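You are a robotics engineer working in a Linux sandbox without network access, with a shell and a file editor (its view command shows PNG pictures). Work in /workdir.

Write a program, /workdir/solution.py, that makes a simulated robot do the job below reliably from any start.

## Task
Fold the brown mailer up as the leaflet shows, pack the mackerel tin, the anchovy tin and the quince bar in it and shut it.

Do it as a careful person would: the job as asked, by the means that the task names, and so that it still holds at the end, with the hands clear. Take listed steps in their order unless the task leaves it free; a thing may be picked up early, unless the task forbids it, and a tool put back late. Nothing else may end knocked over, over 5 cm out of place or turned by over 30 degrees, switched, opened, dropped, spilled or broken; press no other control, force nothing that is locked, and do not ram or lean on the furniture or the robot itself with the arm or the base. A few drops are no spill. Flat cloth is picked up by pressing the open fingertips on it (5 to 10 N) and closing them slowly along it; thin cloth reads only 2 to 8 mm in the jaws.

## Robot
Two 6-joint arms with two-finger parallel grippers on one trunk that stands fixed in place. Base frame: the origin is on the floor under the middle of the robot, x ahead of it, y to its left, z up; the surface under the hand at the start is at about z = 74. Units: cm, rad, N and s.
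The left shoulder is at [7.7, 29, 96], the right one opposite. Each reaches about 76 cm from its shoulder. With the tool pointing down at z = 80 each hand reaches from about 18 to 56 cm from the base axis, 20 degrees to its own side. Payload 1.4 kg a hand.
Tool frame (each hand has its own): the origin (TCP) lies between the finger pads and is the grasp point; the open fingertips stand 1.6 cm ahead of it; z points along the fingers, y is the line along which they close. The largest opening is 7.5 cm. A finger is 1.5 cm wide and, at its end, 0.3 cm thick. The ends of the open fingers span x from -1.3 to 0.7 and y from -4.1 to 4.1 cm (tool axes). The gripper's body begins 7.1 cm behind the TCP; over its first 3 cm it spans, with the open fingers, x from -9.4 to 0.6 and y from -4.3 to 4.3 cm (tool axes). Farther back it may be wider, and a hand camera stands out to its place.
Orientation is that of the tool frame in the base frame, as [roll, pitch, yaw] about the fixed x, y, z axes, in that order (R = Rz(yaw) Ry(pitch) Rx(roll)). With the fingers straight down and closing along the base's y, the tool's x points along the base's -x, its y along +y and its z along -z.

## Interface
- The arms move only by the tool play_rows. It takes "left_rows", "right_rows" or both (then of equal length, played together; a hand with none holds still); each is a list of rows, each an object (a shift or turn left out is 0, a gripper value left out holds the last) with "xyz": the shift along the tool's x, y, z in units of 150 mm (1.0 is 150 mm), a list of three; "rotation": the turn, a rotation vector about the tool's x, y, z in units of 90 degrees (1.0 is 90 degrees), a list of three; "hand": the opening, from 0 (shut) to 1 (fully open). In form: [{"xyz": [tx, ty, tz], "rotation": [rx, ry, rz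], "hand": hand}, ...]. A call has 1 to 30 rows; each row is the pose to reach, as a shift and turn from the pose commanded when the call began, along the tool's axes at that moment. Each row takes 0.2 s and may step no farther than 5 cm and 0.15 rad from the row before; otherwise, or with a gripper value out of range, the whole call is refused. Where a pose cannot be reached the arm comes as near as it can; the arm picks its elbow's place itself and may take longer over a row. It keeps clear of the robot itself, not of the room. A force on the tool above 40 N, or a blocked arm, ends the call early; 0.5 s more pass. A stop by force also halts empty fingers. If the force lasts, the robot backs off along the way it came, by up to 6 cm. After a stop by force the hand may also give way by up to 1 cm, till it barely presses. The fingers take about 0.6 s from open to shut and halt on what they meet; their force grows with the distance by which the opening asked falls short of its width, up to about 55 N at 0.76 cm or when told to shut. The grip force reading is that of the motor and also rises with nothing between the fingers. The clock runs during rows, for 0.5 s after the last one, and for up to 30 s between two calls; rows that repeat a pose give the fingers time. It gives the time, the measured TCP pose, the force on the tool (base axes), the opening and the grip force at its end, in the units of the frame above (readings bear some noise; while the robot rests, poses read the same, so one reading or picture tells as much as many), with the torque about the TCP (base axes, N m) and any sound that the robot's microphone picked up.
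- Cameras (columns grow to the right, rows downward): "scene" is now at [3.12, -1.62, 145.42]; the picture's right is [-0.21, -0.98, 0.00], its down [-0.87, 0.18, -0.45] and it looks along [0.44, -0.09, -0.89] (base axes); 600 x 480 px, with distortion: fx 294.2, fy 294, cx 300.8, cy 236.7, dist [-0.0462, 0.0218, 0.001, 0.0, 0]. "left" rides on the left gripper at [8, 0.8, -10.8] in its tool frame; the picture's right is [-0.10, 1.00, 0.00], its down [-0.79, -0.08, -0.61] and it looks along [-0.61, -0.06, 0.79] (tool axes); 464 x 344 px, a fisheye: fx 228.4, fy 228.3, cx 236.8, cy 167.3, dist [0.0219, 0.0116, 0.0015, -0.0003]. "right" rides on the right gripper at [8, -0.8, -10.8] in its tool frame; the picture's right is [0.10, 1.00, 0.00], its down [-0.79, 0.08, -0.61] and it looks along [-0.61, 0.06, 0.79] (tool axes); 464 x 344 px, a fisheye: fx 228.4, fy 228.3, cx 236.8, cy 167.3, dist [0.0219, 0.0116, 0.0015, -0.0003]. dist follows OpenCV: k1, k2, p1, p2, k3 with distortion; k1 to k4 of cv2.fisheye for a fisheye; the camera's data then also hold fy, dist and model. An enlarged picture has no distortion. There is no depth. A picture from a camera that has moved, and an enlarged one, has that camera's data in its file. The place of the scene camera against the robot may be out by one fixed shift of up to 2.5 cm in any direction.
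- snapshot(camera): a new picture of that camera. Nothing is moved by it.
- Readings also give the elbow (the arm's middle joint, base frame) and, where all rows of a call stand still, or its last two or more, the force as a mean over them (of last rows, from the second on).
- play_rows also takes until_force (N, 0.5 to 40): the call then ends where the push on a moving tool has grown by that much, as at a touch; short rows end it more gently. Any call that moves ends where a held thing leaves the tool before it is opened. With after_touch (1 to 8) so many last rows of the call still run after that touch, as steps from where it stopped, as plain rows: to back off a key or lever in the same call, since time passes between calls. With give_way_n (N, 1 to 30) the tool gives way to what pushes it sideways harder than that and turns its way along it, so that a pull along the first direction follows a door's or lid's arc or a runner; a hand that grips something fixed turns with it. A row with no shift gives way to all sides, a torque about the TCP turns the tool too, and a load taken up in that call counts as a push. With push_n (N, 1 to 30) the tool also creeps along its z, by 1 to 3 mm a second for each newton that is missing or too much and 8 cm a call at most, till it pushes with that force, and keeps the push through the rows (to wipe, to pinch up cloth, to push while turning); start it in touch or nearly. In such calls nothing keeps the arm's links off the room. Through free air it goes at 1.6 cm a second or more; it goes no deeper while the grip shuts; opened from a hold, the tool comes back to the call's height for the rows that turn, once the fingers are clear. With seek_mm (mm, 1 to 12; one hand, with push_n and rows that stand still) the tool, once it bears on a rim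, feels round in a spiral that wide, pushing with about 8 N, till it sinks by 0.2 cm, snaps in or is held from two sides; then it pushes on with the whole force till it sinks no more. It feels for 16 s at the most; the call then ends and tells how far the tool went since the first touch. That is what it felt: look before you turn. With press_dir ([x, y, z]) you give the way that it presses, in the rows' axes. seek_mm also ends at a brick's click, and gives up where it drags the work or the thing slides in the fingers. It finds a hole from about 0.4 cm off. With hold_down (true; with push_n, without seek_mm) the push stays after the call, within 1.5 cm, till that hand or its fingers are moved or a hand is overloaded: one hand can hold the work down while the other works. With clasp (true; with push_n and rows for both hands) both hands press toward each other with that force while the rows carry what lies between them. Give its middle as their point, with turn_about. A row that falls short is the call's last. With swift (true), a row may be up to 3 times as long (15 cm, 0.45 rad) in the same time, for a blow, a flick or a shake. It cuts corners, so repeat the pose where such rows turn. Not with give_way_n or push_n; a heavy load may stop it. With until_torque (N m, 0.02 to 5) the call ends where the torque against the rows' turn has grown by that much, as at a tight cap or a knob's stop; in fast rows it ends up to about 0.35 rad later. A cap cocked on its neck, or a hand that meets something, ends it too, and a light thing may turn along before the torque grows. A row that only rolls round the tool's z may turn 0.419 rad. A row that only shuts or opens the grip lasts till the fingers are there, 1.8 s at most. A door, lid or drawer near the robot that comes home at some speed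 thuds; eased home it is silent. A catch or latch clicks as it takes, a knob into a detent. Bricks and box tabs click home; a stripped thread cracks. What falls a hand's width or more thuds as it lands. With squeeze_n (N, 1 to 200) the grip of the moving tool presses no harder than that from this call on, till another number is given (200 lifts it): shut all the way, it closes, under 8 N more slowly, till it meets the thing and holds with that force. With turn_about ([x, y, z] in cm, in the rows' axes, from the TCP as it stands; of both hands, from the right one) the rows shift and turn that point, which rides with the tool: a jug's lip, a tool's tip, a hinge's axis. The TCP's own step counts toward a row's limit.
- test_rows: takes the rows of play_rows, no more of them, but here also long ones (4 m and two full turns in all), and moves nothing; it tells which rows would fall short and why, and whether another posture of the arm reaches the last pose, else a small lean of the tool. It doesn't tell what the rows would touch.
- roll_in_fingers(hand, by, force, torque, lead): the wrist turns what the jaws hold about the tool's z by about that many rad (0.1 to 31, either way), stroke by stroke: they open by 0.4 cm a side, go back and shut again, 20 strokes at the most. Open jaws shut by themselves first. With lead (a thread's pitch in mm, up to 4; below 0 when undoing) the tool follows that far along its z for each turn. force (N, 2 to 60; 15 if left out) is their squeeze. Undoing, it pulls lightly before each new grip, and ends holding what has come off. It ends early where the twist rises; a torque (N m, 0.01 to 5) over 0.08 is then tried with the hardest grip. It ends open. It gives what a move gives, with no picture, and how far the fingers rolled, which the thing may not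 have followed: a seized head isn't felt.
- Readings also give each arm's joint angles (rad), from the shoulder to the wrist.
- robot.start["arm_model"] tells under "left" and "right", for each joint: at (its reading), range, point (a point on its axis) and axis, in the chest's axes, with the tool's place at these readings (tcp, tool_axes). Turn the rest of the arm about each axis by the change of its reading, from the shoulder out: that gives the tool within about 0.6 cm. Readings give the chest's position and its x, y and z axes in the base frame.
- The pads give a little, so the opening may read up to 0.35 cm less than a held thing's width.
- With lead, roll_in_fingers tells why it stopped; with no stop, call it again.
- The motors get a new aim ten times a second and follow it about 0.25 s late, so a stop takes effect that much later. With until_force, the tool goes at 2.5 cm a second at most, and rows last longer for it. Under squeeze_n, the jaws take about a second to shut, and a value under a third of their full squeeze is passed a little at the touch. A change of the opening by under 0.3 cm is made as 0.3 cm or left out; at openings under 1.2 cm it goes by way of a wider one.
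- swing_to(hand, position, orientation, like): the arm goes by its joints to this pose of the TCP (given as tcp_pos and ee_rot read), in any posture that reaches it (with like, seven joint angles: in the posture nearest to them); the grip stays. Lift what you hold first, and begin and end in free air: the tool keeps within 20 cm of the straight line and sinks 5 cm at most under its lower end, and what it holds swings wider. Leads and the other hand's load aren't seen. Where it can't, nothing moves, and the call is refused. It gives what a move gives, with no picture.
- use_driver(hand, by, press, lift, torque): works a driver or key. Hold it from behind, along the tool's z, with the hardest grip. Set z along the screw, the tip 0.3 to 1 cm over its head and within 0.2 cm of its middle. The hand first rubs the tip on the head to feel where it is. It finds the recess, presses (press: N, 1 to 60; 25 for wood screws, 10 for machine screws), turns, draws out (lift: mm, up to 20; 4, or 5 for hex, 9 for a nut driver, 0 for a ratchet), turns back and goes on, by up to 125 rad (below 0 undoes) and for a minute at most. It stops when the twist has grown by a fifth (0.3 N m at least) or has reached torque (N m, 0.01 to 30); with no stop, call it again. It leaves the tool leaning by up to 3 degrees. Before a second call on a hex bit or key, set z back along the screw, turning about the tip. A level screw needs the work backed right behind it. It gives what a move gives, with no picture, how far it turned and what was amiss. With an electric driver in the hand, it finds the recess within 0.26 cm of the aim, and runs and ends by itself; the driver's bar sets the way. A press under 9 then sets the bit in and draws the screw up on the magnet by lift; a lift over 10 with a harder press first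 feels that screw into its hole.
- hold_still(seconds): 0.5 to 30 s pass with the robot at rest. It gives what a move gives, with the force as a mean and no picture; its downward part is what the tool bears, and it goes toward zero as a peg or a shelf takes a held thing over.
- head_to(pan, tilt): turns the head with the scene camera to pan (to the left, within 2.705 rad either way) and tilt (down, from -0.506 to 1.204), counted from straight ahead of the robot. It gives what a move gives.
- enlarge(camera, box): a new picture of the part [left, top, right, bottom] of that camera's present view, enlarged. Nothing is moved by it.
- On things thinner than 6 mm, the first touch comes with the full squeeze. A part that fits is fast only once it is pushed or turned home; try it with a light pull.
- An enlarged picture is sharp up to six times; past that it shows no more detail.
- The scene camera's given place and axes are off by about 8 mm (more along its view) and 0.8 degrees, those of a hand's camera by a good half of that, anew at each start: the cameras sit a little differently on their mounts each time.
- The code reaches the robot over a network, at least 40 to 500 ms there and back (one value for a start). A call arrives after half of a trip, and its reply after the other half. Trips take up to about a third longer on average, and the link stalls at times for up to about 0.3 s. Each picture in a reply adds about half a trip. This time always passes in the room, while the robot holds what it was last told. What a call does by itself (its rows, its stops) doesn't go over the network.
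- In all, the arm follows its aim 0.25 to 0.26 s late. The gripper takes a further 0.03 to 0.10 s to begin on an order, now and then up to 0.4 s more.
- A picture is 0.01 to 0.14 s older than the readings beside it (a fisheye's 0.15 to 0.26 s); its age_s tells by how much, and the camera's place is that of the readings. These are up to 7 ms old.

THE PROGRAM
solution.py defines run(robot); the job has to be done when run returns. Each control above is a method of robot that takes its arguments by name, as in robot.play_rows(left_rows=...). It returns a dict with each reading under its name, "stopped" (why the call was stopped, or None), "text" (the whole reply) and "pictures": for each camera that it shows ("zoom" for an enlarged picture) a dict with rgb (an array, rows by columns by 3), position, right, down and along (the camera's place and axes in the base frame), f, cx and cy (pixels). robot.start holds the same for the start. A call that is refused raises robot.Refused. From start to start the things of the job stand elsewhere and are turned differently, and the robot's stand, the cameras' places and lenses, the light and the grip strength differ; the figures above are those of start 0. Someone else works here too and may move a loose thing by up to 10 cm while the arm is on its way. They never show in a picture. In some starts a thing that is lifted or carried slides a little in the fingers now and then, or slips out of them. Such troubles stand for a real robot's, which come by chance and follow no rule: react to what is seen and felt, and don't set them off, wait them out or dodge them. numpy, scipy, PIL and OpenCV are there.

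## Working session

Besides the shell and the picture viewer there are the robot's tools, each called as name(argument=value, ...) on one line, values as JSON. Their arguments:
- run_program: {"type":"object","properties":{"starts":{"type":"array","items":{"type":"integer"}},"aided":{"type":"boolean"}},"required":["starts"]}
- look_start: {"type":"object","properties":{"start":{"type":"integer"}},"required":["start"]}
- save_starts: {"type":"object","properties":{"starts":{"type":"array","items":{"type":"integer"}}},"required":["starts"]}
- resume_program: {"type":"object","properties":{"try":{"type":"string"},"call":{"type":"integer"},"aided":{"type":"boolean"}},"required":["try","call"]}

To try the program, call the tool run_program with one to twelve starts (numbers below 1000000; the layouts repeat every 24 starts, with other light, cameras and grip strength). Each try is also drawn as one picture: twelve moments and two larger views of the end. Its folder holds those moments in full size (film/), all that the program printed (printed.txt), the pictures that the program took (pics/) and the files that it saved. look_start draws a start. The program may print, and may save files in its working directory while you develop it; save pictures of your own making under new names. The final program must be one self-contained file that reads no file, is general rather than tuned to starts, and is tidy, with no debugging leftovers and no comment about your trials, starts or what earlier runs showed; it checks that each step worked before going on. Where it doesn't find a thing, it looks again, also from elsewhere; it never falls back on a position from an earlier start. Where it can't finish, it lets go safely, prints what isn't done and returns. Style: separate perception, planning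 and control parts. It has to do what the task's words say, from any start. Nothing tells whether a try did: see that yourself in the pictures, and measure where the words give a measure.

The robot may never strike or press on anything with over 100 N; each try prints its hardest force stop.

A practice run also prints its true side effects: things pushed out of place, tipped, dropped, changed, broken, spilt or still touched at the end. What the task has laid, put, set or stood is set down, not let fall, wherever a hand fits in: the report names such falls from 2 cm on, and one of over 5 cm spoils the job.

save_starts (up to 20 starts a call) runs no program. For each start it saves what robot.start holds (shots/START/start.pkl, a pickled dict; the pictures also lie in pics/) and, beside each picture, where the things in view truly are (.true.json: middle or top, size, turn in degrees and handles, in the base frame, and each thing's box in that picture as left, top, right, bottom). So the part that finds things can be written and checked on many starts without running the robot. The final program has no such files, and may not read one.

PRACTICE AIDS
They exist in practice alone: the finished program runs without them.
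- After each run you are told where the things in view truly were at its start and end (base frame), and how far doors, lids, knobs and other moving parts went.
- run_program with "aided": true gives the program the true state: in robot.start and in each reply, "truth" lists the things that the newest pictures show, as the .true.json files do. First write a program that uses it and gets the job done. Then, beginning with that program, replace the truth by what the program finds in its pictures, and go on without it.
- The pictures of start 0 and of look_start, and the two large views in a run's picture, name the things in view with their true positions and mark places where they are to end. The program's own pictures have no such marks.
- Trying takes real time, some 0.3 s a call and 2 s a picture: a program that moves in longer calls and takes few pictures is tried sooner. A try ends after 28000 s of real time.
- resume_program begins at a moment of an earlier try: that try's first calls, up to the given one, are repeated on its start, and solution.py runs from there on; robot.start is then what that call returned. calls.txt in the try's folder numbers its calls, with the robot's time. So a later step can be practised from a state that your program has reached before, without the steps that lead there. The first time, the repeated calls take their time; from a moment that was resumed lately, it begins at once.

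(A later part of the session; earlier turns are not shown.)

```bash
cd /workdir && cat src/0_base.py src/1_percep.py
```

```text
"""Folds the brown mailer as its leaflet shows, packs two tins and a quince bar in it and shuts it.

The parts are: models (mailer, goods, arms), perception (pictures to poses), planning (poses to
moves) and control (playing the moves, checking each step, trying again).
Lengths are in cm, forces in N, angles in degrees and joint angles in rad.
"""
import copy
import itertools
import math
from contextlib import suppress
from dataclasses import dataclass, field, replace

import cv2
import numpy as np
from scipy.ndimage import gaussian_filter1d
from scipy.optimize import least_squares
from scipy.spatial import KDTree
from scipy.spatial.transform import Rotation


class Mishap(Exception):
    """Something did not go as planned."""


# ======================================================================================
# Models
# ======================================================================================

UP = np.array([0.0, 0.0, 1.0])
TABLE = 74.0
CARD = 0.3
SIDE = {'left': 1, 'right': -1}
OTHER = {'left': 'right', 'right': 'left'}


def unit(vector):
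    return np.asarray(vector, float) / np.linalg.norm(vector)


def wrap(angle):
    return (angle + 180) % 360 - 180


def cos_sin(angle):
    return math.cos(math.radians(angle)), math.sin(math.radians(angle))


def level(heading):
    return np.array([*cos_sin(heading), 0.0])


def heading_of(vector):
    return math.degrees(math.atan2(vector[1], vector[0]))


def turned(x=0.0, y=0.0, z=0.0):
    """The rotation that a rotation vector stands for."""
    return cv2.Rodrigues(np.radians([float(x), float(y), float(z)]))[0]


def turn_vector(rotation):
    return np.degrees(Rotation.from_matrix(rotation).as_rotvec())


def ramp(value, low, high):
    return np.clip((value - low) / (high - low), 0, 1)


SQUARE = np.array([(1, 1), (-1, 1), (-1, -1), (1, -1)])


# ---- The table and the goods

@dataclass(frozen=True)
class TableTop:
    x: float
    y: float
    yaw: float
    HALF_SIZE = np.array([35.0, 65.0])

    def inset(self, xs, ys):
        """How far points lie inside the left and right edges."""
        c, s = cos_sin(self.yaw)
        return self.HALF_SIZE[1] - abs((ys - self.y) * c - (xs - self.x) * s)


@dataclass(frozen=True)
class Good:
    name: str
    colour: str
    length: float
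    width: float
    height: float
    squeeze: float

    @property
    def outline(self):
        return SQUARE * (self.length / 2 + 0.2, self.width / 2 + 0.2)


MACKEREL = Good('mackerel tin', 'green', 10.0, 5.4, 2.0, 18)
ANCHOVY = Good('anchovy tin', 'red', 10.0, 4.6, 1.8, 18)
QUINCE = Good('quince bar', 'yellow', 9.6, 4.4, 1.8, 4.5)
GOODS = (MACKEREL, ANCHOVY, QUINCE)


# ---- The mailer. Its own frame lies in the middle of its base, x to the right, y toward the lid.

@dataclass(frozen=True)
class Panel:
    parent: str
    hinge: tuple
    axis: tuple
    outline: list


def cut_pattern():
    """The panels as they lie on the flat blank, parents first, outlines anticlockwise."""
    def mirrored(half):
        return half + [(-x, y) for x, y in half[::-1]]

    panels = {
        'base': Panel('', (0, 0, 0), (1, 0, 0), mirrored([(10.33, -6.4), (10.33, 6.4)])),
        'front': Panel('base', (0, -6.4, 0), (-1, 0, 0), mirrored([(10, -12.66), (10, -6.4)])),
        'back': Panel('base', (0, 6.4, 0), (1, 0, 0), mirrored([(10, 6.4), (10, 12.69)])),
        'lid': Panel('back', (0, 12.69, 0), (1, 0, 0), mirrored([(9.2, 12.69), (9.2, 25.13)])),
        'flap': Panel('lid', (0, 25.13, 0), (1, 0, 0), mirrored([(8.8, 25.13), (8.8, 29.2), (8.3, 30.5), (7, 31)])),
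    }
    ear = [(10, 6.75), (15.95, 6.75), (15.95, 11), (13.4, 12.3), (10, 12.5)]
    wing = [(9.2, 13), (11.2, 13.55), (12.75, 15), (14, 16.7), (14.65, 18.6), (14.65, 22.8), (9.2, 24.7)]
    for side, m in (('right', 1), ('left', -1)):
        for name, parent, outline in (
                ('front ear', 'front', [(x, -y) for x, y in ear[::-1]]),
                ('back ear', 'back', ear),
                ('wing', 'lid', wing),
                ('outer', 'base', [(10.33, -6.55), (16.63, -6.55), (16.63, 6.55), (10.33, 6.55)]),
                ('top', f'{side} outer', [(16.63, -6.15), (17.3, -6.15), (17.3, 6.15), (16.63, 6.15)]),
                ('inner', f'{side} top', [(17.3, -6.15), (23.5, -5.85), (23.5, 5.85), (17.3, 6.15)])):
            panels[f'{side} {name}'] = Panel(parent, (m * outline[0][0], 0, 0), (0, -m, 0),
                                             [(m * x, y) for x, y in outline[::m]])
    return panels


PANELS = cut_pattern()
CREASES = list(PANELS)[1:]
PIVOT = np.array([0.0, 5.3, 0.0])  # the middle of the smallest circle round the blank
BLANK_RADIUS = 26.5


class Mailer(dict):
    """The mailer's place (x, y, yaw, and the tilt that lifts its front) and the angle of each crease.
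    That of the back wall is counted from the table."""

    def __missing__(self, key):
        return 0.0

    def but(self, changes):
        return Mailer({**self, **changes})

    @property
    def pose(self):
        return np.array([self['x'], self['y'], self['yaw']])

    def placements(self):
        """For each panel, the rotation and shift that take it from the flat blank into the room."""
        placed = {'base': (turned(z=self['yaw']) @ turned(x=-self['tilt']),
                           np.array([self['x'], self['y'], TABLE + CARD / 2 + 6.4 * cos_sin(self['tilt'])[1]]))}
        for name in CREASES:
            panel = PANELS[name]
            rotation, shift = placed[panel.parent]
            angle = self[name] + self['tilt'] * (name == 'back')
            bent = rotation @ turned(*np.multiply(panel.axis, angle)) if angle else rotation
            placed[name] = bent, shift + (rotation - bent) @ panel.hinge
        return tuple(np.array(part) for part in zip(*placed.values()))


def distance_to_blank(point):
    """How far a point of the mailer's frame lies outside the flat blank."""
    spot = float(point[0]), float(point[1])
    return -max(cv2.pointPolygonTest(np.float32(panel.outline), spot, True) for panel in PANELS.values())


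# ---- The arms

JOINT_LOW = np.array([-2.583, -1.535, 0.34, -1.535, 0.035, -2.059])
JOINT_HIGH = np.array([3.019, 2.059, 3.054, 1.535, 3.106, 2.059])
JOINT_STIFFNESS = np.array([8000.0, 8000, 8000, 1000, 1000, 1000])  # N cm per rad
UPPER_ARM, FOREARM, FOREARM_BEND, WRIST, HAND, CRANK = 26.4, 25.22, 0.24, 7.39, 16.63, 4.42
FINGERTIP = np.array([0.0, 0.0, 1.6])
FULL_OPENING = 7.5
BODY_EDGE = (20.8, 87.0)  # x and z of the front edge of the plate that carries the arms


def shoulder(hand):
    return np.array([6.0, 30.0 * SIDE[hand], 96.0])


def leaning(tilt, toward, camera):
    """Fingers down, camera on the side `camera`, and then the hand tilted toward the heading `toward`."""
    upright = np.column_stack([level(camera), level(camera - 90), -UP])
    return turned(*tilt * level(toward + 90)) @ upright


def inverse_kinematics(hand, position, rotation):
    """Joint angles with the elbow up, or None where the arm is too short."""
    side, along = SIDE[hand], rotation[:, 2]
    wrist = position - HAND * along - CRANK * rotation[:, 0] - shoulder(hand)
    swing = heading_of(wrist)
    radial, across = level(swing), level(swing + 90)
    pitch = math.atan2(along @ radial, along[2]) % (2 * math.pi)
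    out = wrist @ radial - 2.0 - WRIST * math.sin(pitch)
    height = wrist[2] - WRIST * math.cos(pitch)
    cosine = (out ** 2 + height ** 2 - UPPER_ARM ** 2 - FOREARM ** 2) / (2 * UPPER_ARM * FOREARM)
    if abs(cosine) > 1:
        return None
    bend = math.acos(cosine)
    lift = math.atan2(out, height) - math.atan2(FOREARM * math.sin(bend), UPPER_ARM + FOREARM * cosine)
    unrolled = np.cross(across, radial * math.sin(pitch) + UP * math.cos(pitch))
    roll = math.atan2(rotation[:, 0] @ np.cross(along, unrolled), rotation[:, 0] @ unrolled)
    return np.array([-side * math.radians(swing), lift, bend + FOREARM_BEND, pitch - lift - bend - FOREARM_BEND,
                     math.pi / 2 + side * math.asin(np.clip(along @ across, -1, 1)), -side * roll])


def joint_chain(hand, joints):
    """The six joint axes, a point on each, and the tool's position and rotation."""
    side = SIDE[hand]
    swing = -side * math.degrees(joints[0])
    radial, across = level(swing), level(swing + 90)
    upper, fore, link = (radial * math.sin(pitch) + UP * math.cos(pitch)
                         for pitch in np.cumsum(joints[1:4]) - (0, FOREARM_BEND, 0))
    points = shoulder(hand) + np.cumsum([0 * UP, 2 * radial, UPPER_ARM * upper, FOREARM * fore, WRIST * link, 0 * UP], 0)
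    along = link * math.sin(joints[4]) - side * across * math.cos(joints[4])
    unrolled = np.cross(across, link)
    camera = unrolled * math.cos(joints[5]) - side * np.cross(along, unrolled) * math.sin(joints[5])
    axes = np.array([-side * UP, across, across, across, -side * unrolled, -side * along])
    return axes, points, points[-1] + HAND * along + CRANK * camera, np.column_stack([camera, np.cross(along, camera), along])


def forward_kinematics(hand, joints):
    return joint_chain(hand, joints)[2:]


def joint_margin(joints):
    return -1.0 if joints is None else min((joints - JOINT_LOW).min(), (JOINT_HIGH - joints).min())


def arm_spheres(hand, joints, opening=FULL_OPENING):
    """Centres and radii of spheres that cover a whole arm."""
    axes, (_, top, elbow, wrist, knuckle, _), position, rotation = joint_chain(hand, joints)
    link = unit(knuckle - wrist)
    out = np.cross(link, axes[1])
    rods = [((x, -3.2, -8.1), (x, 3.2, -8.1), 0.9) for x in (-0.6, -4.4, -8.2)]
    rods += [((-4.4, 0, -10), (-4.4, 0, -18), 2.5), ((8, 0, -10.8), (0, 0, -11.3), 1.2)]
    for sign in (1, -1):
        tip, root = (0, sign * (opening / 2 + 0.1), 1.3), sign * (opening / 2 + 1)
        rods += [(tip, (x, root, -5), 0.4) for x in (0, -3, -6)] + [((-0.5, root, -6), (-8.3, root, -6), 0.8)]
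    rods = [(position + rotation @ start, position + rotation @ end, radius) for start, end, radius in rods]
    rods += [(knuckle + 0.9 * out + 1.3 * link, knuckle + 6.9 * out + 1.3 * link, 3.3), (wrist, wrist, 4.9),
             (wrist + 2.9 * out, knuckle + 4.1 * out, 3.0), (top, elbow, 4.0),
             (wrist, elbow + 6 * np.cross(unit(wrist - elbow), axes[1]), 4.0)]
    return np.vstack([np.linspace(start, end, 8) for start, end, _ in rods]), np.repeat([rod[2] for rod in rods], 8)


def body_gap(centres, radii):
    """The least distance of a hand's spheres from the robot's plate."""
    return (np.hypot(np.maximum(centres[:, 0] - BODY_EDGE[0], 0), centres[:, 2] - BODY_EDGE[1]) - radii).min()


@dataclass
class ArmErrors:
    """How an arm truly differs from its readings."""
    hand: str
    offsets: np.ndarray = field(default_factory=lambda: np.zeros(6))
    shift: np.ndarray = field(default_factory=lambda: np.zeros(3))
    camera: np.ndarray = field(default_factory=lambda: np.zeros(6))

    def true_pose(self, joints):
        position, rotation = forward_kinematics(self.hand, joints + self.offsets)
        return position + self.shift, rotation

    def joints_for(self, position, rotation):
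        joints = inverse_kinematics(self.hand, position - self.shift, rotation)
        return None if joints is None else joints - self.offsets


# ======================================================================================
# Perception
# ======================================================================================

def nudged(place, change):
    """A camera's place (position, axes as rows), shifted and turned along its own axes."""
    position, axes = place
    return position + change[:3] @ axes, turned(*change[3:]).T @ axes


class View:
    """A picture and the camera that took it. Its tones are brightness, warmth and greenness."""

    def __init__(self, picture):
        self.place = (np.array(picture['position'], float),
                      np.array([picture['right'], picture['down'], picture['along']], float))
        self.focal = np.array([picture['f'], picture.get('fy', picture['f'])], float)
        self.centre = np.array([picture['cx'], picture['cy']], float)
        self.fisheye = picture.get('model') == 'fisheye'
        self.distortion = np.array(picture.get('dist', np.zeros(5)), float)
        smooth = cv2.GaussianBlur(np.asarray(picture['rgb'], np.float32), (0, 0), 0.7)
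        red, green, blue = np.log(smooth + 8).transpose(2, 0, 1)
        self.tones = np.dstack([(red + green + blue) / 3, red - blue, green - (red + blue) / 2])
        self.size = np.array(red.shape[::-1])
        self.open = np.zeros(red.shape, np.uint8)
        self.open[4:-4, 4:-4] = 1
        if self.fisheye:
            rows, columns = np.indices(red.shape)
            self.open[np.hypot(columns - self.size[0] / 2, rows - self.size[1] / 2) > 0.51 * self.size[0]] = 0

    def pixels(self, points, place=None):
        position, axes = place or self.place
        seen, k = (np.asarray(points, float) - position) @ axes.T, self.distortion
        if self.fisheye:
            radius = np.hypot(seen[..., :1], seen[..., 1:2]) + 1e-9
            angle = np.arctan2(radius, seen[..., 2:])
            flat = seen[..., :2] / radius * angle * np.polyval([*k[3::-1], 1], angle ** 2)
        else:
            flat = seen[..., :2] / np.maximum(seen[..., 2:], 1.0)
            flat = flat * np.polyval([k[1], k[0], 1], (flat ** 2).sum(-1, keepdims=True))
        return np.clip(flat * self.focal + self.centre, -9999, 9999)

    def sample(self, image, pixels):
        grid = pixels.reshape(len(pixels), -1, 2).astype(np.float32)
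        return cv2.remap(image, grid, None, cv2.INTER_LINEAR).reshape(pixels.shape[:-1] + image.shape[2:])

    def shows(self, pixels):
        return self.sample(self.open, pixels) > 0

    def cover(self, centres, radii):
        """Leave out the parts of the picture that these spheres hide."""
        depths = np.maximum((centres - self.place[0]) @ self.place[1][2], 1.0)
        for pixel, radius in zip(self.pixels(centres), (1.15 * radii + 0.8) * self.focal[0] / depths):
            cv2.circle(self.open, (int(pixel[0]), int(pixel[1])), int(radius), 0, -1)

    def from_above(self, xs, ys, z):
        """The tones on a level grid (rows follow y), and where the picture shows it."""
        pixels = self.pixels(np.dstack([*np.meshgrid(xs, ys), np.full((len(ys), len(xs)), z)]))
        return self.sample(self.tones, pixels), self.shows(pixels)

    def table_tone(self, table=None):
        """The tones of the bare table, which is the coolest large surface ahead of the robot."""
        xs, ys = np.arange(29, 66, 0.5), np.arange(-85, 85, 0.5)
        tones, shown = self.from_above(xs, ys, TABLE)
        shown &= table.inset(xs, ys[:, None]) > 1 if table else abs(ys[:, None]) < 55
        tones = tones[shown] if shown.sum() > 50 else self.tones.reshape(-1, 3)
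        tones = tones[tones[:, 0] > np.percentile(tones[:, 0], 70) - 0.5]
        return np.median(tones[tones[:, 1] <= np.percentile(tones[:, 1], 50)], axis=0)


def best_placement(evidence, xs, ys, outlines, band, yaws, smear=(0, 0)):
    """Where convex outlines, drawn out by `smear` to either side, best enclose the evidence:
    (contrast to a band round them, x, y, yaw)."""
    cell = xs[1] - xs[0]
    half = int((np.linalg.norm(np.vstack(outlines), axis=1).max() + math.hypot(*smear) + band) / cell) + 2
    best = (-np.inf, 0, 0, 0)
    for yaw in yaws:
        shape = np.zeros((2 * half + 1, 2 * half + 1), np.uint8)
        for outline in outlines:
            corners = np.asarray(outline) @ turned(z=yaw)[:2, :2].T
            corners = np.vstack([corners - smear, corners + smear]) / cell + half
            cv2.fillConvexPoly(shape, cv2.convexHull(np.int32(np.round(16 * corners))), 1, shift=4)
        inside = (shape > 0) & (cv2.distanceTransform(shape, cv2.DIST_L2, 5) <= 2 * band / cell)
        around = (shape == 0) & (cv2.distanceTransform(1 - shape, cv2.DIST_L2, 5) <= band / cell)
        scores = cv2.filter2D(np.float32(evidence), -1, inside / inside.sum() - around / around.sum(),
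                              borderType=cv2.BORDER_CONSTANT)
        row, column = np.unravel_index(scores.argmax(), scores.shape)
        best = max(best, (float(scores[row, column]), xs[column], ys[row], yaw))
    return best


def locate_table(view):
    """Finds the table by its edges, which have its bare top on their inner side."""
    xs, ys = np.arange(10, 120, 0.5), np.arange(-100, 100, 0.5)
    (inner, shown), (outer, outer_shown) = (view.from_above(xs + k * np.sign(xs - 55), ys + k * np.sign(ys), TABLE)
                                            for k in (-0.8, 0.8))
    bright, warm, green = (inner - view.table_tone()).transpose(2, 0, 1)
    bare = ramp(bright, -0.6, -0.3) * ramp(abs(warm), 0.3, 0.05) * ramp(abs(green), 0.08, 0.03) * (xs > BODY_EDGE[0] + 2)
    steps = ramp(np.linalg.norm((inner - outer) * (1, 2, 3), axis=2), 0.04, 0.2) * shown * outer_shown
    small, large = SQUARE * (TableTop.HALF_SIZE - 0.3), SQUARE * (TableTop.HALF_SIZE + 0.3)
    strips = [[small[k], large[k], large[k - 1], small[k - 1]] for k in range(4)]
    return TableTop(*best_placement(bare * steps, xs, ys, strips, 3.0, range(-15, 16))[1:])


# ---- The goods

def colour_evidence(tones, colour):
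    """From 0 to 1: how clearly tones, taken against the table's, are of a colour."""
    warm, green = tones[..., 1], tones[..., 2]
    if colour == 'green':
        return ramp(green - 0.35 * warm, 0.04, 0.12) * ramp(green, 0.04, 0.1)
    if colour == 'red':
        return ramp(0.05 * warm - green, 0.03, 0.12) * ramp(warm, 0.2, 0.45)
    return ramp(green - 0.12 * warm, 0.04, 0.1) * ramp(warm, 0.3, 0.6)


def locate_good(view, good, table, near=None, floor=0.0):
    """A good's x, y and yaw, on the whole table or near a point; None if the view does not show it."""
    z, sides = TABLE + floor + good.height / 2, np.zeros(2)
    if near is None:
        xs, ys, yaws = np.arange(18, 92, 0.5), np.arange(-85, 85, 0.5), range(0, 180, 10)
    else:
        xs, ys, yaws = near[0] + np.arange(-17, 17, 0.15), near[1] + np.arange(-17, 17, 0.15), range(0, 180, 2)
        if view.fisheye:
            # A hand's camera is so low that a good's sides add much to its outline.
            sides = 0.25 * good.height * (near[:2] - view.place[0][:2]) / (view.place[0][2] - z)
    tones, shown = view.from_above(xs, ys, z)
    evidence = np.where(shown, colour_evidence(tones - view.table_tone(table), good.colour), 0.25)
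    evidence *= table.inset(xs, ys[:, None]) > 0
    contrast, *pose = best_placement(evidence, xs, ys, [good.outline], 1.5, yaws, sides)
    return np.array(pose, float) if contrast > 0.4 else None


def locate_glaring_good(view, good, near):
    """For a good right at a point, if its top mirrors the light so that it shows bright and without colour."""
    steps = np.arange(-10, 10, 0.15)
    tones, shown = view.from_above(near[0] + steps, near[1] + steps, TABLE + good.height)
    evidence = ramp(tones[..., 0] - np.median(tones[..., 0]), 0.05, 0.25) * shown * (np.hypot(*np.meshgrid(steps, steps)) < 8)
    contrast, x, y, yaw = best_placement(evidence, steps, steps, [good.outline], 1.0, range(0, 180, 3))
    return np.array([near[0] + x, near[1] + y, yaw]) if contrast > 0.5 and math.hypot(x, y) < 2.5 else None


# ---- The flat blank

def edge_samples(spacing=0.7):
    """Along the cut edges: points, directions, their panels, and whether they lie on the blank's rim."""
    samples = []
    for index, panel in enumerate(PANELS.values()):
        corners = np.column_stack([panel.outline, np.zeros(len(panel.outline))])
        for start, end in zip(corners, np.roll(corners, -1, axis=0)):
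            count, along = max(1, round(np.linalg.norm(end - start) / spacing)), unit(end - start)
            outward = np.cross(along, UP)
            for point in start + np.outer((np.arange(count) + 0.5) / count, end - start):
                if distance_to_blank(point + 0.1 * outward) > 0.02:
                    samples.append((point, along, index, distance_to_blank(point + 0.8 * outward) > 0.25))
    return tuple(np.array(part) for part in zip(*samples))


EDGE_POINTS, EDGE_DIRECTIONS, EDGE_PANELS, ON_RIM = edge_samples()
EDGE_OUTWARD = np.cross(EDGE_DIRECTIONS, UP)


def cut_edges(mailer):
    """The sampled cut edges in the room: points, directions along them and outward."""
    rotations, shifts = (part[EDGE_PANELS] for part in mailer.placements())
    points, along, outward = (np.einsum('nij,nj->ni', rotations, vectors)
                              for vectors in (EDGE_POINTS, EDGE_DIRECTIONS, EDGE_OUTWARD))
    return points + shifts, along, outward


def rim_of(mailer):
    return tuple(part[ON_RIM] for part in cut_edges(mailer))


def edge_normals(view, edges, place=None):
    """Where edges lie in a picture, their outward normals there and their pixels per cm."""
    points, along, outward = edges
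    pixels = view.pixels(points, place)
    tangents = (view.pixels(points + 0.05 * along, place) - pixels) / 0.05
    scale = np.linalg.norm(tangents, axis=1) + 1e-6
    normals = tangents[:, ::-1] * (1, -1) / scale[:, None]
    away = ((view.pixels(points + 0.05 * outward, place) - pixels) * normals).sum(1)
    return pixels, normals * np.where(away < 0, -1, 1)[:, None], scale


def strongest_step(strength, steps, reach):
    """For each profile across an edge: the offset and the height of its peak, near ones preferred."""
    peak = (strength * np.exp(-0.5 * (steps / reach) ** 2) * (abs(steps) <= reach))[:, 1:-1].argmax(1) + 1
    before, top, after = (strength[np.arange(len(peak)), peak + k] for k in (-1, 0, 1))
    fraction = np.clip(0.5 * (before - after) / np.minimum(before - 2 * top + after, -1e-6), -1, 1)
    return steps[peak] + fraction * (steps[1] - steps[0]), top


def match_rim(view, rim, place, reach):
    """Finds the step from warm card to cool table within `reach` pixels of each point of the rim."""
    pixels, normals, _ = edge_normals(view, rim, place)
    steps = np.arange(-reach - 4, reach + 4.1, 0.5)
    across = pixels[:, None] + steps[:, None] * normals[:, None]
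    sideways = (normals[:, ::-1] * (1, -1))[:, None]
    tones = np.mean([view.sample(view.tones, across + k * sideways) for k in (-1.5, 0, 1.5)], axis=0)
    shown = view.shows(across).all(1)
    brightness = np.percentile(tones[shown, :, 0], 65) if shown.any() else 0
    lit = gaussian_filter1d(np.float32(tones[..., 0] < brightness - 0.65), 3, axis=1) < 0.1
    offsets, heights = strongest_step(-5 * gaussian_filter1d(tones[..., 1], 2, axis=1, order=1) * lit, steps, reach)
    return shown & (heights > 0.07), pixels + offsets[:, None] * normals, normals


def camera_over_blank(view, mailer, place):
    """The camera's true place, if the flat blank lies as given, and the share of its rim that fits."""
    rim = rim_of(mailer)
    for reach in (16, 10, 6, 4, 3):
        found, targets, normals = match_rim(view, rim, place, reach)

        def misses(change):
            off = view.pixels(rim[0][found], nudged(place, change)) - targets[found]
            return np.concatenate([(off * normals[found]).sum(1), change / (2, 2, 2, 5, 5, 5) * reach / 5])

        fit = least_squares(misses, np.zeros(6), loss='cauchy', f_scale=reach / 5)
        place = nudged(place, fit.x)
    return place, (abs(fit.fun[:-6]) < 1.2).sum() / len(found)


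def swivel_onto_blank(view, mailer):
    """The camera's place, turned so that the blank's outline lies roughly on the card in its picture."""
    points, _, outward = rim_of(mailer)
    pairs = np.array([points - 1.2 * outward, points + 1.2 * outward])

    def contrast(place):
        pixels = view.pixels(pairs, place)
        inner, outer = view.sample(view.tones, pixels)
        alike = abs(inner[:, 0] - outer[:, 0]) < 0.6
        return (np.clip(inner[:, 1] - outer[:, 1], -0.3, 0.3) * alike * view.shows(pixels).all(0)).sum()

    swivels = itertools.product(range(-14, 15, 2), range(-14, 15, 2), range(-8, 9, 4))
    return max((nudged(view.place, np.array([0, 0, 0, *swivel])) for swivel in swivels), key=contrast)


def locate_blank(view):
    """The flat blank, searched for on the whole table; None if the view does not show it."""
    xs, ys = np.arange(10, 95, 0.5), np.arange(-65, 65, 0.5)
    tones, shown = view.from_above(xs, ys, TABLE + CARD)
    evidence = np.where(shown, ramp((tones - view.table_tone())[..., 1], 0.08, 0.28), 0.3)
    contrast, x, y, yaw = best_placement(evidence, xs, ys, [p.outline for p in PANELS.values()], 2.0, range(-180, 180, 3))
    return Mailer(x=x, y=y, yaw=yaw) if contrast > 0.5 else None


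# ---- Calibration: the flat blank serves as the target for all three cameras

@dataclass
class Sighting:
    """A hand camera's place as read (in the tool's frame) and as the blank showed it."""
    view: View
    joints: np.ndarray
    mount: tuple
    seen: tuple


def mount_of(view, position, rotation):
    return rotation.T @ (view.place[0] - position), view.place[1] @ rotation


def hand_camera_place(errors, joints, mount):
    position, rotation = errors.true_pose(joints)
    return nudged((position + rotation @ mount[0], mount[1] @ rotation.T), errors.camera)


FINGER_CORNERS = np.array([(0.55, -3.74, 1.6), (0.55, 3.74, 1.6)])


def fingertip_pixels(views, mount):
    """Where a hand's camera shows its open fingertips: the tops of what is dark in all its pictures."""
    brightness = np.percentile([view.tones[..., 0] for view in views], 75, axis=0)
    tips = []
    for column, row in views[0].pixels(FINGER_CORNERS, mount).astype(int) - 25:
        patch = np.exp(brightness[row:row + 60, column:column + 50])
        dark = patch < (np.median(patch[:15]) + patch.min()) / 2
        labels = cv2.connectedComponents(np.uint8(dark))[1]
        rows, columns = np.nonzero(labels == labels.flat[patch.argmin()])
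        tips.append((column + columns[rows <= rows.min() + 1].mean(), row + rows.min() - 0.5))
    return np.array(tips)


def carried_along(place, old, new):
    """A camera's place when it is moved with the mailer from one pose to another."""
    rotation = turned(z=new[2] - old[2])
    return rotation @ (place[0] - (*old[:2], 0)) + (*new[:2], 0), place[1] @ rotation.T


def place_change(place, wanted):
    """The change with which `nudged` takes one place to another."""
    return np.concatenate([place[1] @ (wanted[0] - place[0]), turn_vector(place[1] @ wanted[1].T)])


def fit_arm_errors(sightings, assumed):
    """Each arm's errors, and the blank's true pose, from sightings made with an assumed pose."""
    arm_spread = [0.7, 0.7, 0.7, 3.5, 2, 2] + [0.4] * 3 + [0.3, 0.3, 1.0, 0.4, 0.4, 0.4]
    spread = np.array([5, 5, 5] + 2 * arm_spread)
    tips = {hand: fingertip_pixels([one.view for one in seen], seen[0].mount) for hand, seen in sightings.items()}

    def unpack(values):
        errors = {}
        for hand, part in zip(SIDE, values[3:].reshape(2, -1)):
            # The readings are about right where the hand works, however far the joints are off.
            usual = inverse_kinematics(hand, np.array([36, 15 * SIDE[hand], 88]), leaning(0, 0, 180))
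            offsets = np.radians(part[:6])
            drift = forward_kinematics(hand, usual + offsets)[0] - forward_kinematics(hand, usual)[0]
            errors[hand] = ArmErrors(hand, offsets, part[6:9] - drift, part[9:])
        return errors, assumed + values[:3]

    def misses(scaled):
        errors, pose = unpack(scaled * spread)
        changes = np.array([place_change(hand_camera_place(errors[hand], one.joints, one.mount),
                                         carried_along(one.seen, assumed, pose))
                            for hand in SIDE for one in sightings[hand]]) / (0.15, 0.15, 0.15, 0.3, 0.3, 0.3)
        damping = (1 + (changes ** 2).mean(1, keepdims=True) / 6) ** 0.4
        tips_off = np.ravel([first.view.pixels(FINGER_CORNERS, nudged(first.mount, errors[hand].camera)) - tips[hand]
                             for hand, (first, *_) in sightings.items()])
        return np.concatenate([(changes / damping).ravel(), 3 * np.arcsinh(tips_off / 3), scaled])

    return unpack(least_squares(misses, np.zeros(len(spread)), max_nfev=20).x * spread)
```

```bash
cd /workdir && cat src/4_arms.py
```

```text
# ======================================================================================
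# Control
# ======================================================================================

class Arms:
    """Plays moves. The joints are springs, so a force is had by commanding past the aim."""

    ROW_SHIFT, ROW_TURN, ROWS_A_CALL = 4.8, 8.3, 30

    def __init__(self, robot):
        self.robot = robot
        self.readings = robot.start
        self.errors = {hand: ArmErrors(hand) for hand in SIDE}
        self.commanded = {hand: self.read_pose(hand) for hand in SIDE}
        self.aims = {hand: self.present_aim(hand) for hand in SIDE}
        self.relaxed = set()
        self.clicks = 0

    def call(self, name, **arguments):
        try:
            reply = getattr(self.robot, name)(**arguments)
        except self.robot.Refused as refusal:
            raise Mishap(f'{name} was refused: {refusal}') from refusal
        if 'left_tcp_pos' in reply:
            self.readings = reply
        self.clicks += str(reply.get('heard')).count('click')
        return reply

    def read_pose(self, hand):
        return (np.array(self.readings[f'{hand}_tcp_pos'], float),
                Rotation.from_euler('xyz', self.readings[f'{hand}_ee_rot']).as_matrix())

    def joints(self, hand):
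        joints = inverse_kinematics(hand, *self.read_pose(hand))
        return np.delete(self.readings[f'{hand}_joint angles'], 2) if joints is None else joints

    def opening(self, hand):
        return self.readings[f'{hand}_grip_width']

    def present_aim(self, hand):
        position, rotation = self.errors[hand].true_pose(self.joints(hand))
        return Aim(position + rotation @ FINGERTIP, rotation)

    def lag(self, hand):
        """How far a hand has stayed behind its aim, in the direction in which it pushes."""
        aim, present = self.aims[hand], self.present_aim(hand)
        return (aim.point - present.position - present.rotation @ aim.tool_point) @ unit(aim.force)

    def joints_for(self, hand, aim):
        """The joint angles to command for an aim."""
        errors = self.errors[hand]
        joints = errors.joints_for(aim.position, aim.rotation)
        if joint_margin(joints) < -0.2:
            raise Mishap(f'the {hand} hand cannot reach {np.round(aim.point, 1)}')
        axes, points, _, _ = joint_chain(hand, joints + errors.offsets)
        give = np.cross(axes, aim.point - errors.shift - points) @ aim.force / JOINT_STIFFNESS
        for share in (1, 0.8, 0.6, 0.4, 0.2):
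            command = np.clip(joints + share * give, JOINT_LOW + 0.01, JOINT_HIGH - 0.01)
            if not give.any() or body_gap(*arm_spheres(hand, command)) > 1:
                break
        return command

    def command_for(self, hand, aim):
        return forward_kinematics(hand, self.joints_for(hand, aim))

    @staticmethod
    def rows_needed(starts, ends, shift, turn):
        return max([1] + [math.ceil(max(np.linalg.norm(end[0] - starts[hand][0]) / shift,
                                        np.linalg.norm(turn_vector(starts[hand][1].T @ end[1])) / turn))
                          for hand, end in ends.items()])

    def swing(self, hand, aim):
        joints = self.joints_for(hand, aim)
        position, rotation = forward_kinematics(hand, joints)
        reply = self.call('swing_to', hand=hand, position=position.tolist(), like=np.insert(joints, 2, 0).tolist(),
                          orientation=Rotation.from_matrix(rotation).as_euler('xyz').tolist())
        self.commanded[hand], self.aims[hand] = (position, rotation), aim
        self.check(reply)

    def note_stop(self):
        """After a stop, both hands are commanded to where they are, so that they press no more."""
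        self.commanded = {hand: self.read_pose(hand) for hand in SIDE}
        self.relaxed = {hand for hand in SIDE if np.any(self.aims[hand].force)}

    def check(self, reply):
        if reply['stopped'] or 'out of reach' in reply['text']:
            self.note_stop()
            raise Mishap(reply['stopped'] or 'a hand fell short of its aim')

    def rows_of(self, move):
        """A move cut into rows, each an aim for every hand that takes part."""
        rows, last = [], {hand: self.aims[hand].but() for hand in move.paths}
        for index in range(max(map(len, move.paths.values()))):
            goals = {hand: path[min(index, len(path) - 1)] for hand, path in move.paths.items()}
            count = self.rows_needed(*({hand: self.command_for(hand, aims[hand]) for hand in goals} for aims in (last, goals)),
                                     move.step, move.turn)
            rows += [{hand: last[hand].toward(goal, row / count) for hand, goal in goals.items()}
                     for row in range(1, count + 1)]
            last = rows[-1]
        return rows + rows[-1:] * move.wait

    def as_row(self, hand, position, rotation, opening):
        origin, axes = self.commanded[hand]
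        row = {'xyz': (axes.T @ (position - origin) / 15).tolist(), 'rotation': (turn_vector(axes.T @ rotation) / 90).tolist()}
        return row if opening is None else {**row, 'hand': min(float(opening) / FULL_OPENING, 1.0)}

    def play_some(self, rows, move):
        """Plays as many of a move's rows as one call takes, and gives the rest."""
        rows = [{**{hand: self.aims[hand].but() for hand in self.relaxed}, **row} for row in rows]
        hands, poses, used = list(rows[0]), [self.commanded], [0]
        while used[-1] < len(rows) and len(poses) <= self.ROWS_A_CALL:
            goals = {hand: self.command_for(hand, aim) for hand, aim in rows[used[-1]].items()}
            count = self.rows_needed(poses[-1], goals, self.ROW_SHIFT, self.ROW_TURN)
            steps = {hand: Aim(*poses[-1][hand][:2]).toward(Aim(*goal), 1 / count) for hand, goal in goals.items()}
            poses.append({hand: (step.point, step.rotation, rows[used[-1]][hand].opening) for hand, step in steps.items()})
            used.append(used[-1] + (count == 1))
        arguments = {f'{hand}_rows': [self.as_row(hand, *pose[hand]) for pose in poses[1:]] for hand in hands}
        if move.squeeze:
            arguments['squeeze_n'] = move.squeeze
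        reply = self.call('play_rows', **arguments)
        stop, self.relaxed = reply['stopped'] or '', set()
        if 'left the tool' in stop:
            # Card that gives way at the fingers stops a call, too. What has to be held is checked afterwards.
            self.note_stop()
            stopped_in = next((int(word) for word in stop.split() if word.isdigit()), 1)
            return rows[used[min(stopped_in, len(used) - 1) - 1]:]
        for hand in hands:
            self.commanded[hand], self.aims[hand] = poses[-1][hand][:2], rows[max(used[-1] - 1, 0)][hand]
        if stop and move.firm:
            self.aims.update({hand: self.aims[hand].slack() for hand in move.paths})
            self.note_stop()
            return []
        self.check(reply)
        return rows[used[-1]:]

    def play(self, move):
        if self.relaxed - set(move.paths) and move.squeeze:
            self.play(Move({hand: [self.aims[hand].but()] for hand in self.relaxed}))
        rows = self.play_some(self.rows_of(move), move)
        for _ in range(len(rows) + 5):
            rows = rows and self.play_some(rows, replace(move, squeeze=None))
        if rows:
            raise Mishap('a move keeps being stopped')
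        hand = next(iter(move.paths))
        while 0 < np.linalg.norm(self.aims[hand].force) < move.insist and self.lag(hand) > 0.7:
            aim = self.aims[hand]
            self.play(Move({hand: [aim.but(force=aim.force + 1.5 * unit(aim.force))]}, step=0.7))
        if move.within and self.lag(hand) > move.within:
            raise Mishap(f'the {hand} hand has met something on its way')
        if move.holds and not self.holds(hand, move.holds):
            raise Mishap(f'the {hand} fingers stand {self.opening(hand)} cm apart, which does not fit the {move.holds[0]}')

    def holds(self, hand, thing):
        _, least, most = thing
        return least <= self.opening(hand) <= most

    def run(self, *plans):
        for move in itertools.chain(*plans):
            self.play(move)

    def withdraw(self):
        """Lets go, backs off along the fingers and takes both hands to rest. A hold on the box is given up last."""
        self.aims, self.relaxed = {hand: self.present_aim(hand) for hand in SIDE}, set()
        for hand in sorted(SIDE, key=lambda hand: (0.1 < self.opening(hand) < 0.75, -self.aims[hand].point[2])):
            here = self.aims[hand]
            if math.dist(here.point, rest_aim(hand).point) > 3:
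                opening = np.interp(self.opening(hand), (0.08, 0.1, 0.75, 0.8), (0, 2.2, 2.7, 6.8))
                ways = [here.shifted(0.5 * UP).drawn_back(distance) for distance in (10, 7, 4)]
                clear = next((aim for aim in ways if feasible(hand, aim, 0)), here.shifted(7 * UP))
                for move in (Move({hand: [here.but(opening=opening)]}, wait=4, squeeze=FULL_SQUEEZE), Move({hand: [clear]}),
                             Move({hand: [clear.shifted((2, 10 * SIDE[hand], 4))]}, step=3)):
                    with suppress(Mishap):
                        self.play(move)
            with suppress(Mishap):
                self.swing(hand, rest_aim(hand))


class Eyes:
    """Takes pictures, corrects the cameras' places, and looks again where it does not find a thing."""

    HEAD_TILT = 1.05

    def __init__(self, arms):
        self.arms = arms
        self.correction = np.zeros(6)
        self.wide = self.table = None

    def picture(self, name, **arguments):
        pictures = self.arms.call(name, **arguments)['pictures']
        return View(pictures['zoom' if name == 'enlarge' else arguments['camera']])

    def turn_head(self, pan=0.0):
        self.arms.call('head_to', pan=pan, tilt=self.HEAD_TILT)
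        self.wide = self.picture('snapshot', camera='scene')

    def hide_arm(self, view, hand, fingers_only=False):
        errors = self.arms.errors[hand]
        centres, radii = arm_spheres(hand, self.arms.joints(hand) + errors.offsets, self.arms.opening(hand))
        chosen = radii < (0.5 if fingers_only else np.inf)
        view.cover(centres[chosen] + errors.shift, radii[chosen])

    def scene_view(self, points=None, margin=0):
        """The whole picture of the head's camera, or enlarged the part within `margin` pixels of some points."""
        if points is None:
            view = self.picture('snapshot', camera='scene')
        else:
            pixels = self.wide.pixels(np.atleast_2d(points))
            reach = min(np.ptp(pixels, axis=0).max() / 2 + margin, 200)
            middle = np.clip((pixels.min(0) + pixels.max(0)) / 2, reach, self.wide.size - reach)
            view = self.picture('enlarge', camera='scene', box=[int(edge) for edge in (*(middle - reach), *(middle + reach))])
        view.place = nudged(view.place, self.correction)
        for hand in SIDE:
            self.hide_arm(view, hand)
        return view

    def hand_view(self, hand):
        """A picture of a hand's camera, and where that camera is read to sit on the tool."""
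        view = self.picture('snapshot', camera=hand)
        mount = mount_of(view, *self.arms.read_pose(hand))
        view.place = hand_camera_place(self.arms.errors[hand], self.arms.joints(hand), mount)
        return view, mount

    def search(self, name, locate):
        """What `locate` finds in the head's view, else in the hands' views, else with the head turned."""
        found = locate(self.scene_view())
        for hand in SIDE:
            if found is None:
                found = locate(self.hand_view(hand)[0])
        for hand in SIDE:
            if found is None:
                self.arms.swing(hand, rest_aim(hand).shifted((0, -24 * SIDE[hand], 8)))
                self.turn_head(0.6 * SIDE[hand])
                found = locate(self.scene_view())
                self.arms.swing(hand, rest_aim(hand))
                self.turn_head()
        if found is None:
            raise Mishap(f'the {name} is nowhere to be seen')
        return found

    def find_blank(self):
        return self.search('flat mailer', locate_blank)

    def find_good(self, good):
        place = self.search(good.name, lambda view: locate_good(view, good, self.table))
        closer = self.good_near(good, place)
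        return place if closer is None else closer

    def good_near(self, good, place, hand=None, floor=0.0):
        view = self.hand_view(hand)[0] if hand else self.scene_view(on_table(place), 80)
        found = locate_good(view, good, self.table, place, floor)
        return locate_glaring_good(view, good, place) if found is None and hand else found

    def mailer_view(self, guesses, unsure):
        """An enlarged picture that holds the mailer, however the unsure creases stand."""
        shapes = guesses + [guesses[0].but(dict.fromkeys(unsure, 0))]
        return self.scene_view(np.vstack([cut_edges(shape)[0] for shape in shapes]), 20)

    def follow_mailer(self, guesses, unsure):
        """Fits the mailer where it is guessed to be or, if it is not there, wherever it lies on the table."""
        evidence = CardEvidence(self.mailer_view(guesses, unsure), guesses[0])
        found = fit_mailer(evidence, guesses, unsure)
        if evidence.misfit(found) > 25:
            wide = CardEvidence(self.scene_view(), found)
            found = fit_mailer(wide, [found] + [one for shape in guesses for one in likely_placings(wide, shape)], unsure)
            evidence = CardEvidence(self.mailer_view([found], unsure), found)
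            found = fit_mailer(evidence, [found], unsure)
        if evidence.misfit(found) > 90:
            raise Mishap('the mailer is not to be seen in any shape that it should have')
        return found

    def follow_lid(self, mailer):
        """Measures the lid and its flap from the side. From above, a lid that is ajar looks much like a shut one."""
        self.arms.play(Move({'left': [side_view_aim(Frame(mailer.pose))]}, step=4.5, wait=2))
        view = self.hand_view('left')[0]
        self.hide_arm(view, 'right')
        self.hide_arm(view, 'left', fingers_only=True)
        self.arms.run(plan_rest('left'))
        guesses = [mailer.but({'lid': lid, 'flap': flap, 'right wing': 100}) for lid, flap in ((90, 90), (55, 10), (55, 60))]
        found = fit_mailer(CardEvidence(view, mailer), guesses, ('lid', 'flap'))
        return mailer.but({crease: found[crease] for crease in ('lid', 'flap', 'right wing')})

    def calibrate(self):
        """Measures the errors of both arms and of the head's camera on the flat blank, and gives the blank."""
        self.correction = np.zeros(6)
        blank = self.find_blank()
        middle, sightings = Frame(blank.pose).point(*PIVOT), {hand: [] for hand in SIDE}
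        before = self.scene_view(middle, 125)
        place, share = camera_over_blank(before, blank, before.place)
        for hand in SIDE:
            self.arms.errors[hand] = ArmErrors(hand)
            for aim in calibration_aims(hand, blank):
                self.arms.swing(hand, aim)
                view, mount = self.hand_view(hand)
                seen, fitting = camera_over_blank(view, blank, swivel_onto_blank(view, blank))
                if fitting > 0.3:
                    sightings[hand].append(Sighting(view, self.arms.joints(hand), mount, seen))
            self.arms.swing(hand, rest_aim(hand))
        later, later_share = camera_over_blank(self.scene_view(middle, 125), blank, place)
        rim = rim_of(blank)[0]
        if min(share, later_share) < 0.45 or abs(before.pixels(rim, later) - before.pixels(rim, place)).max() > 2.5:
            raise Mishap('the blank has not lain still in plain view')
        if min(map(len, sightings.values())) < 4:
            raise Mishap("a hand's camera has not shown the blank well")
        self.arms.errors, pose = fit_arm_errors(sightings, blank.pose)
        self.correction = place_change(before.place, carried_along(place, blank.pose, pose))
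        self.table = locate_table(self.scene_view())
        return Mailer(zip(('x', 'y', 'yaw'), pose))
```

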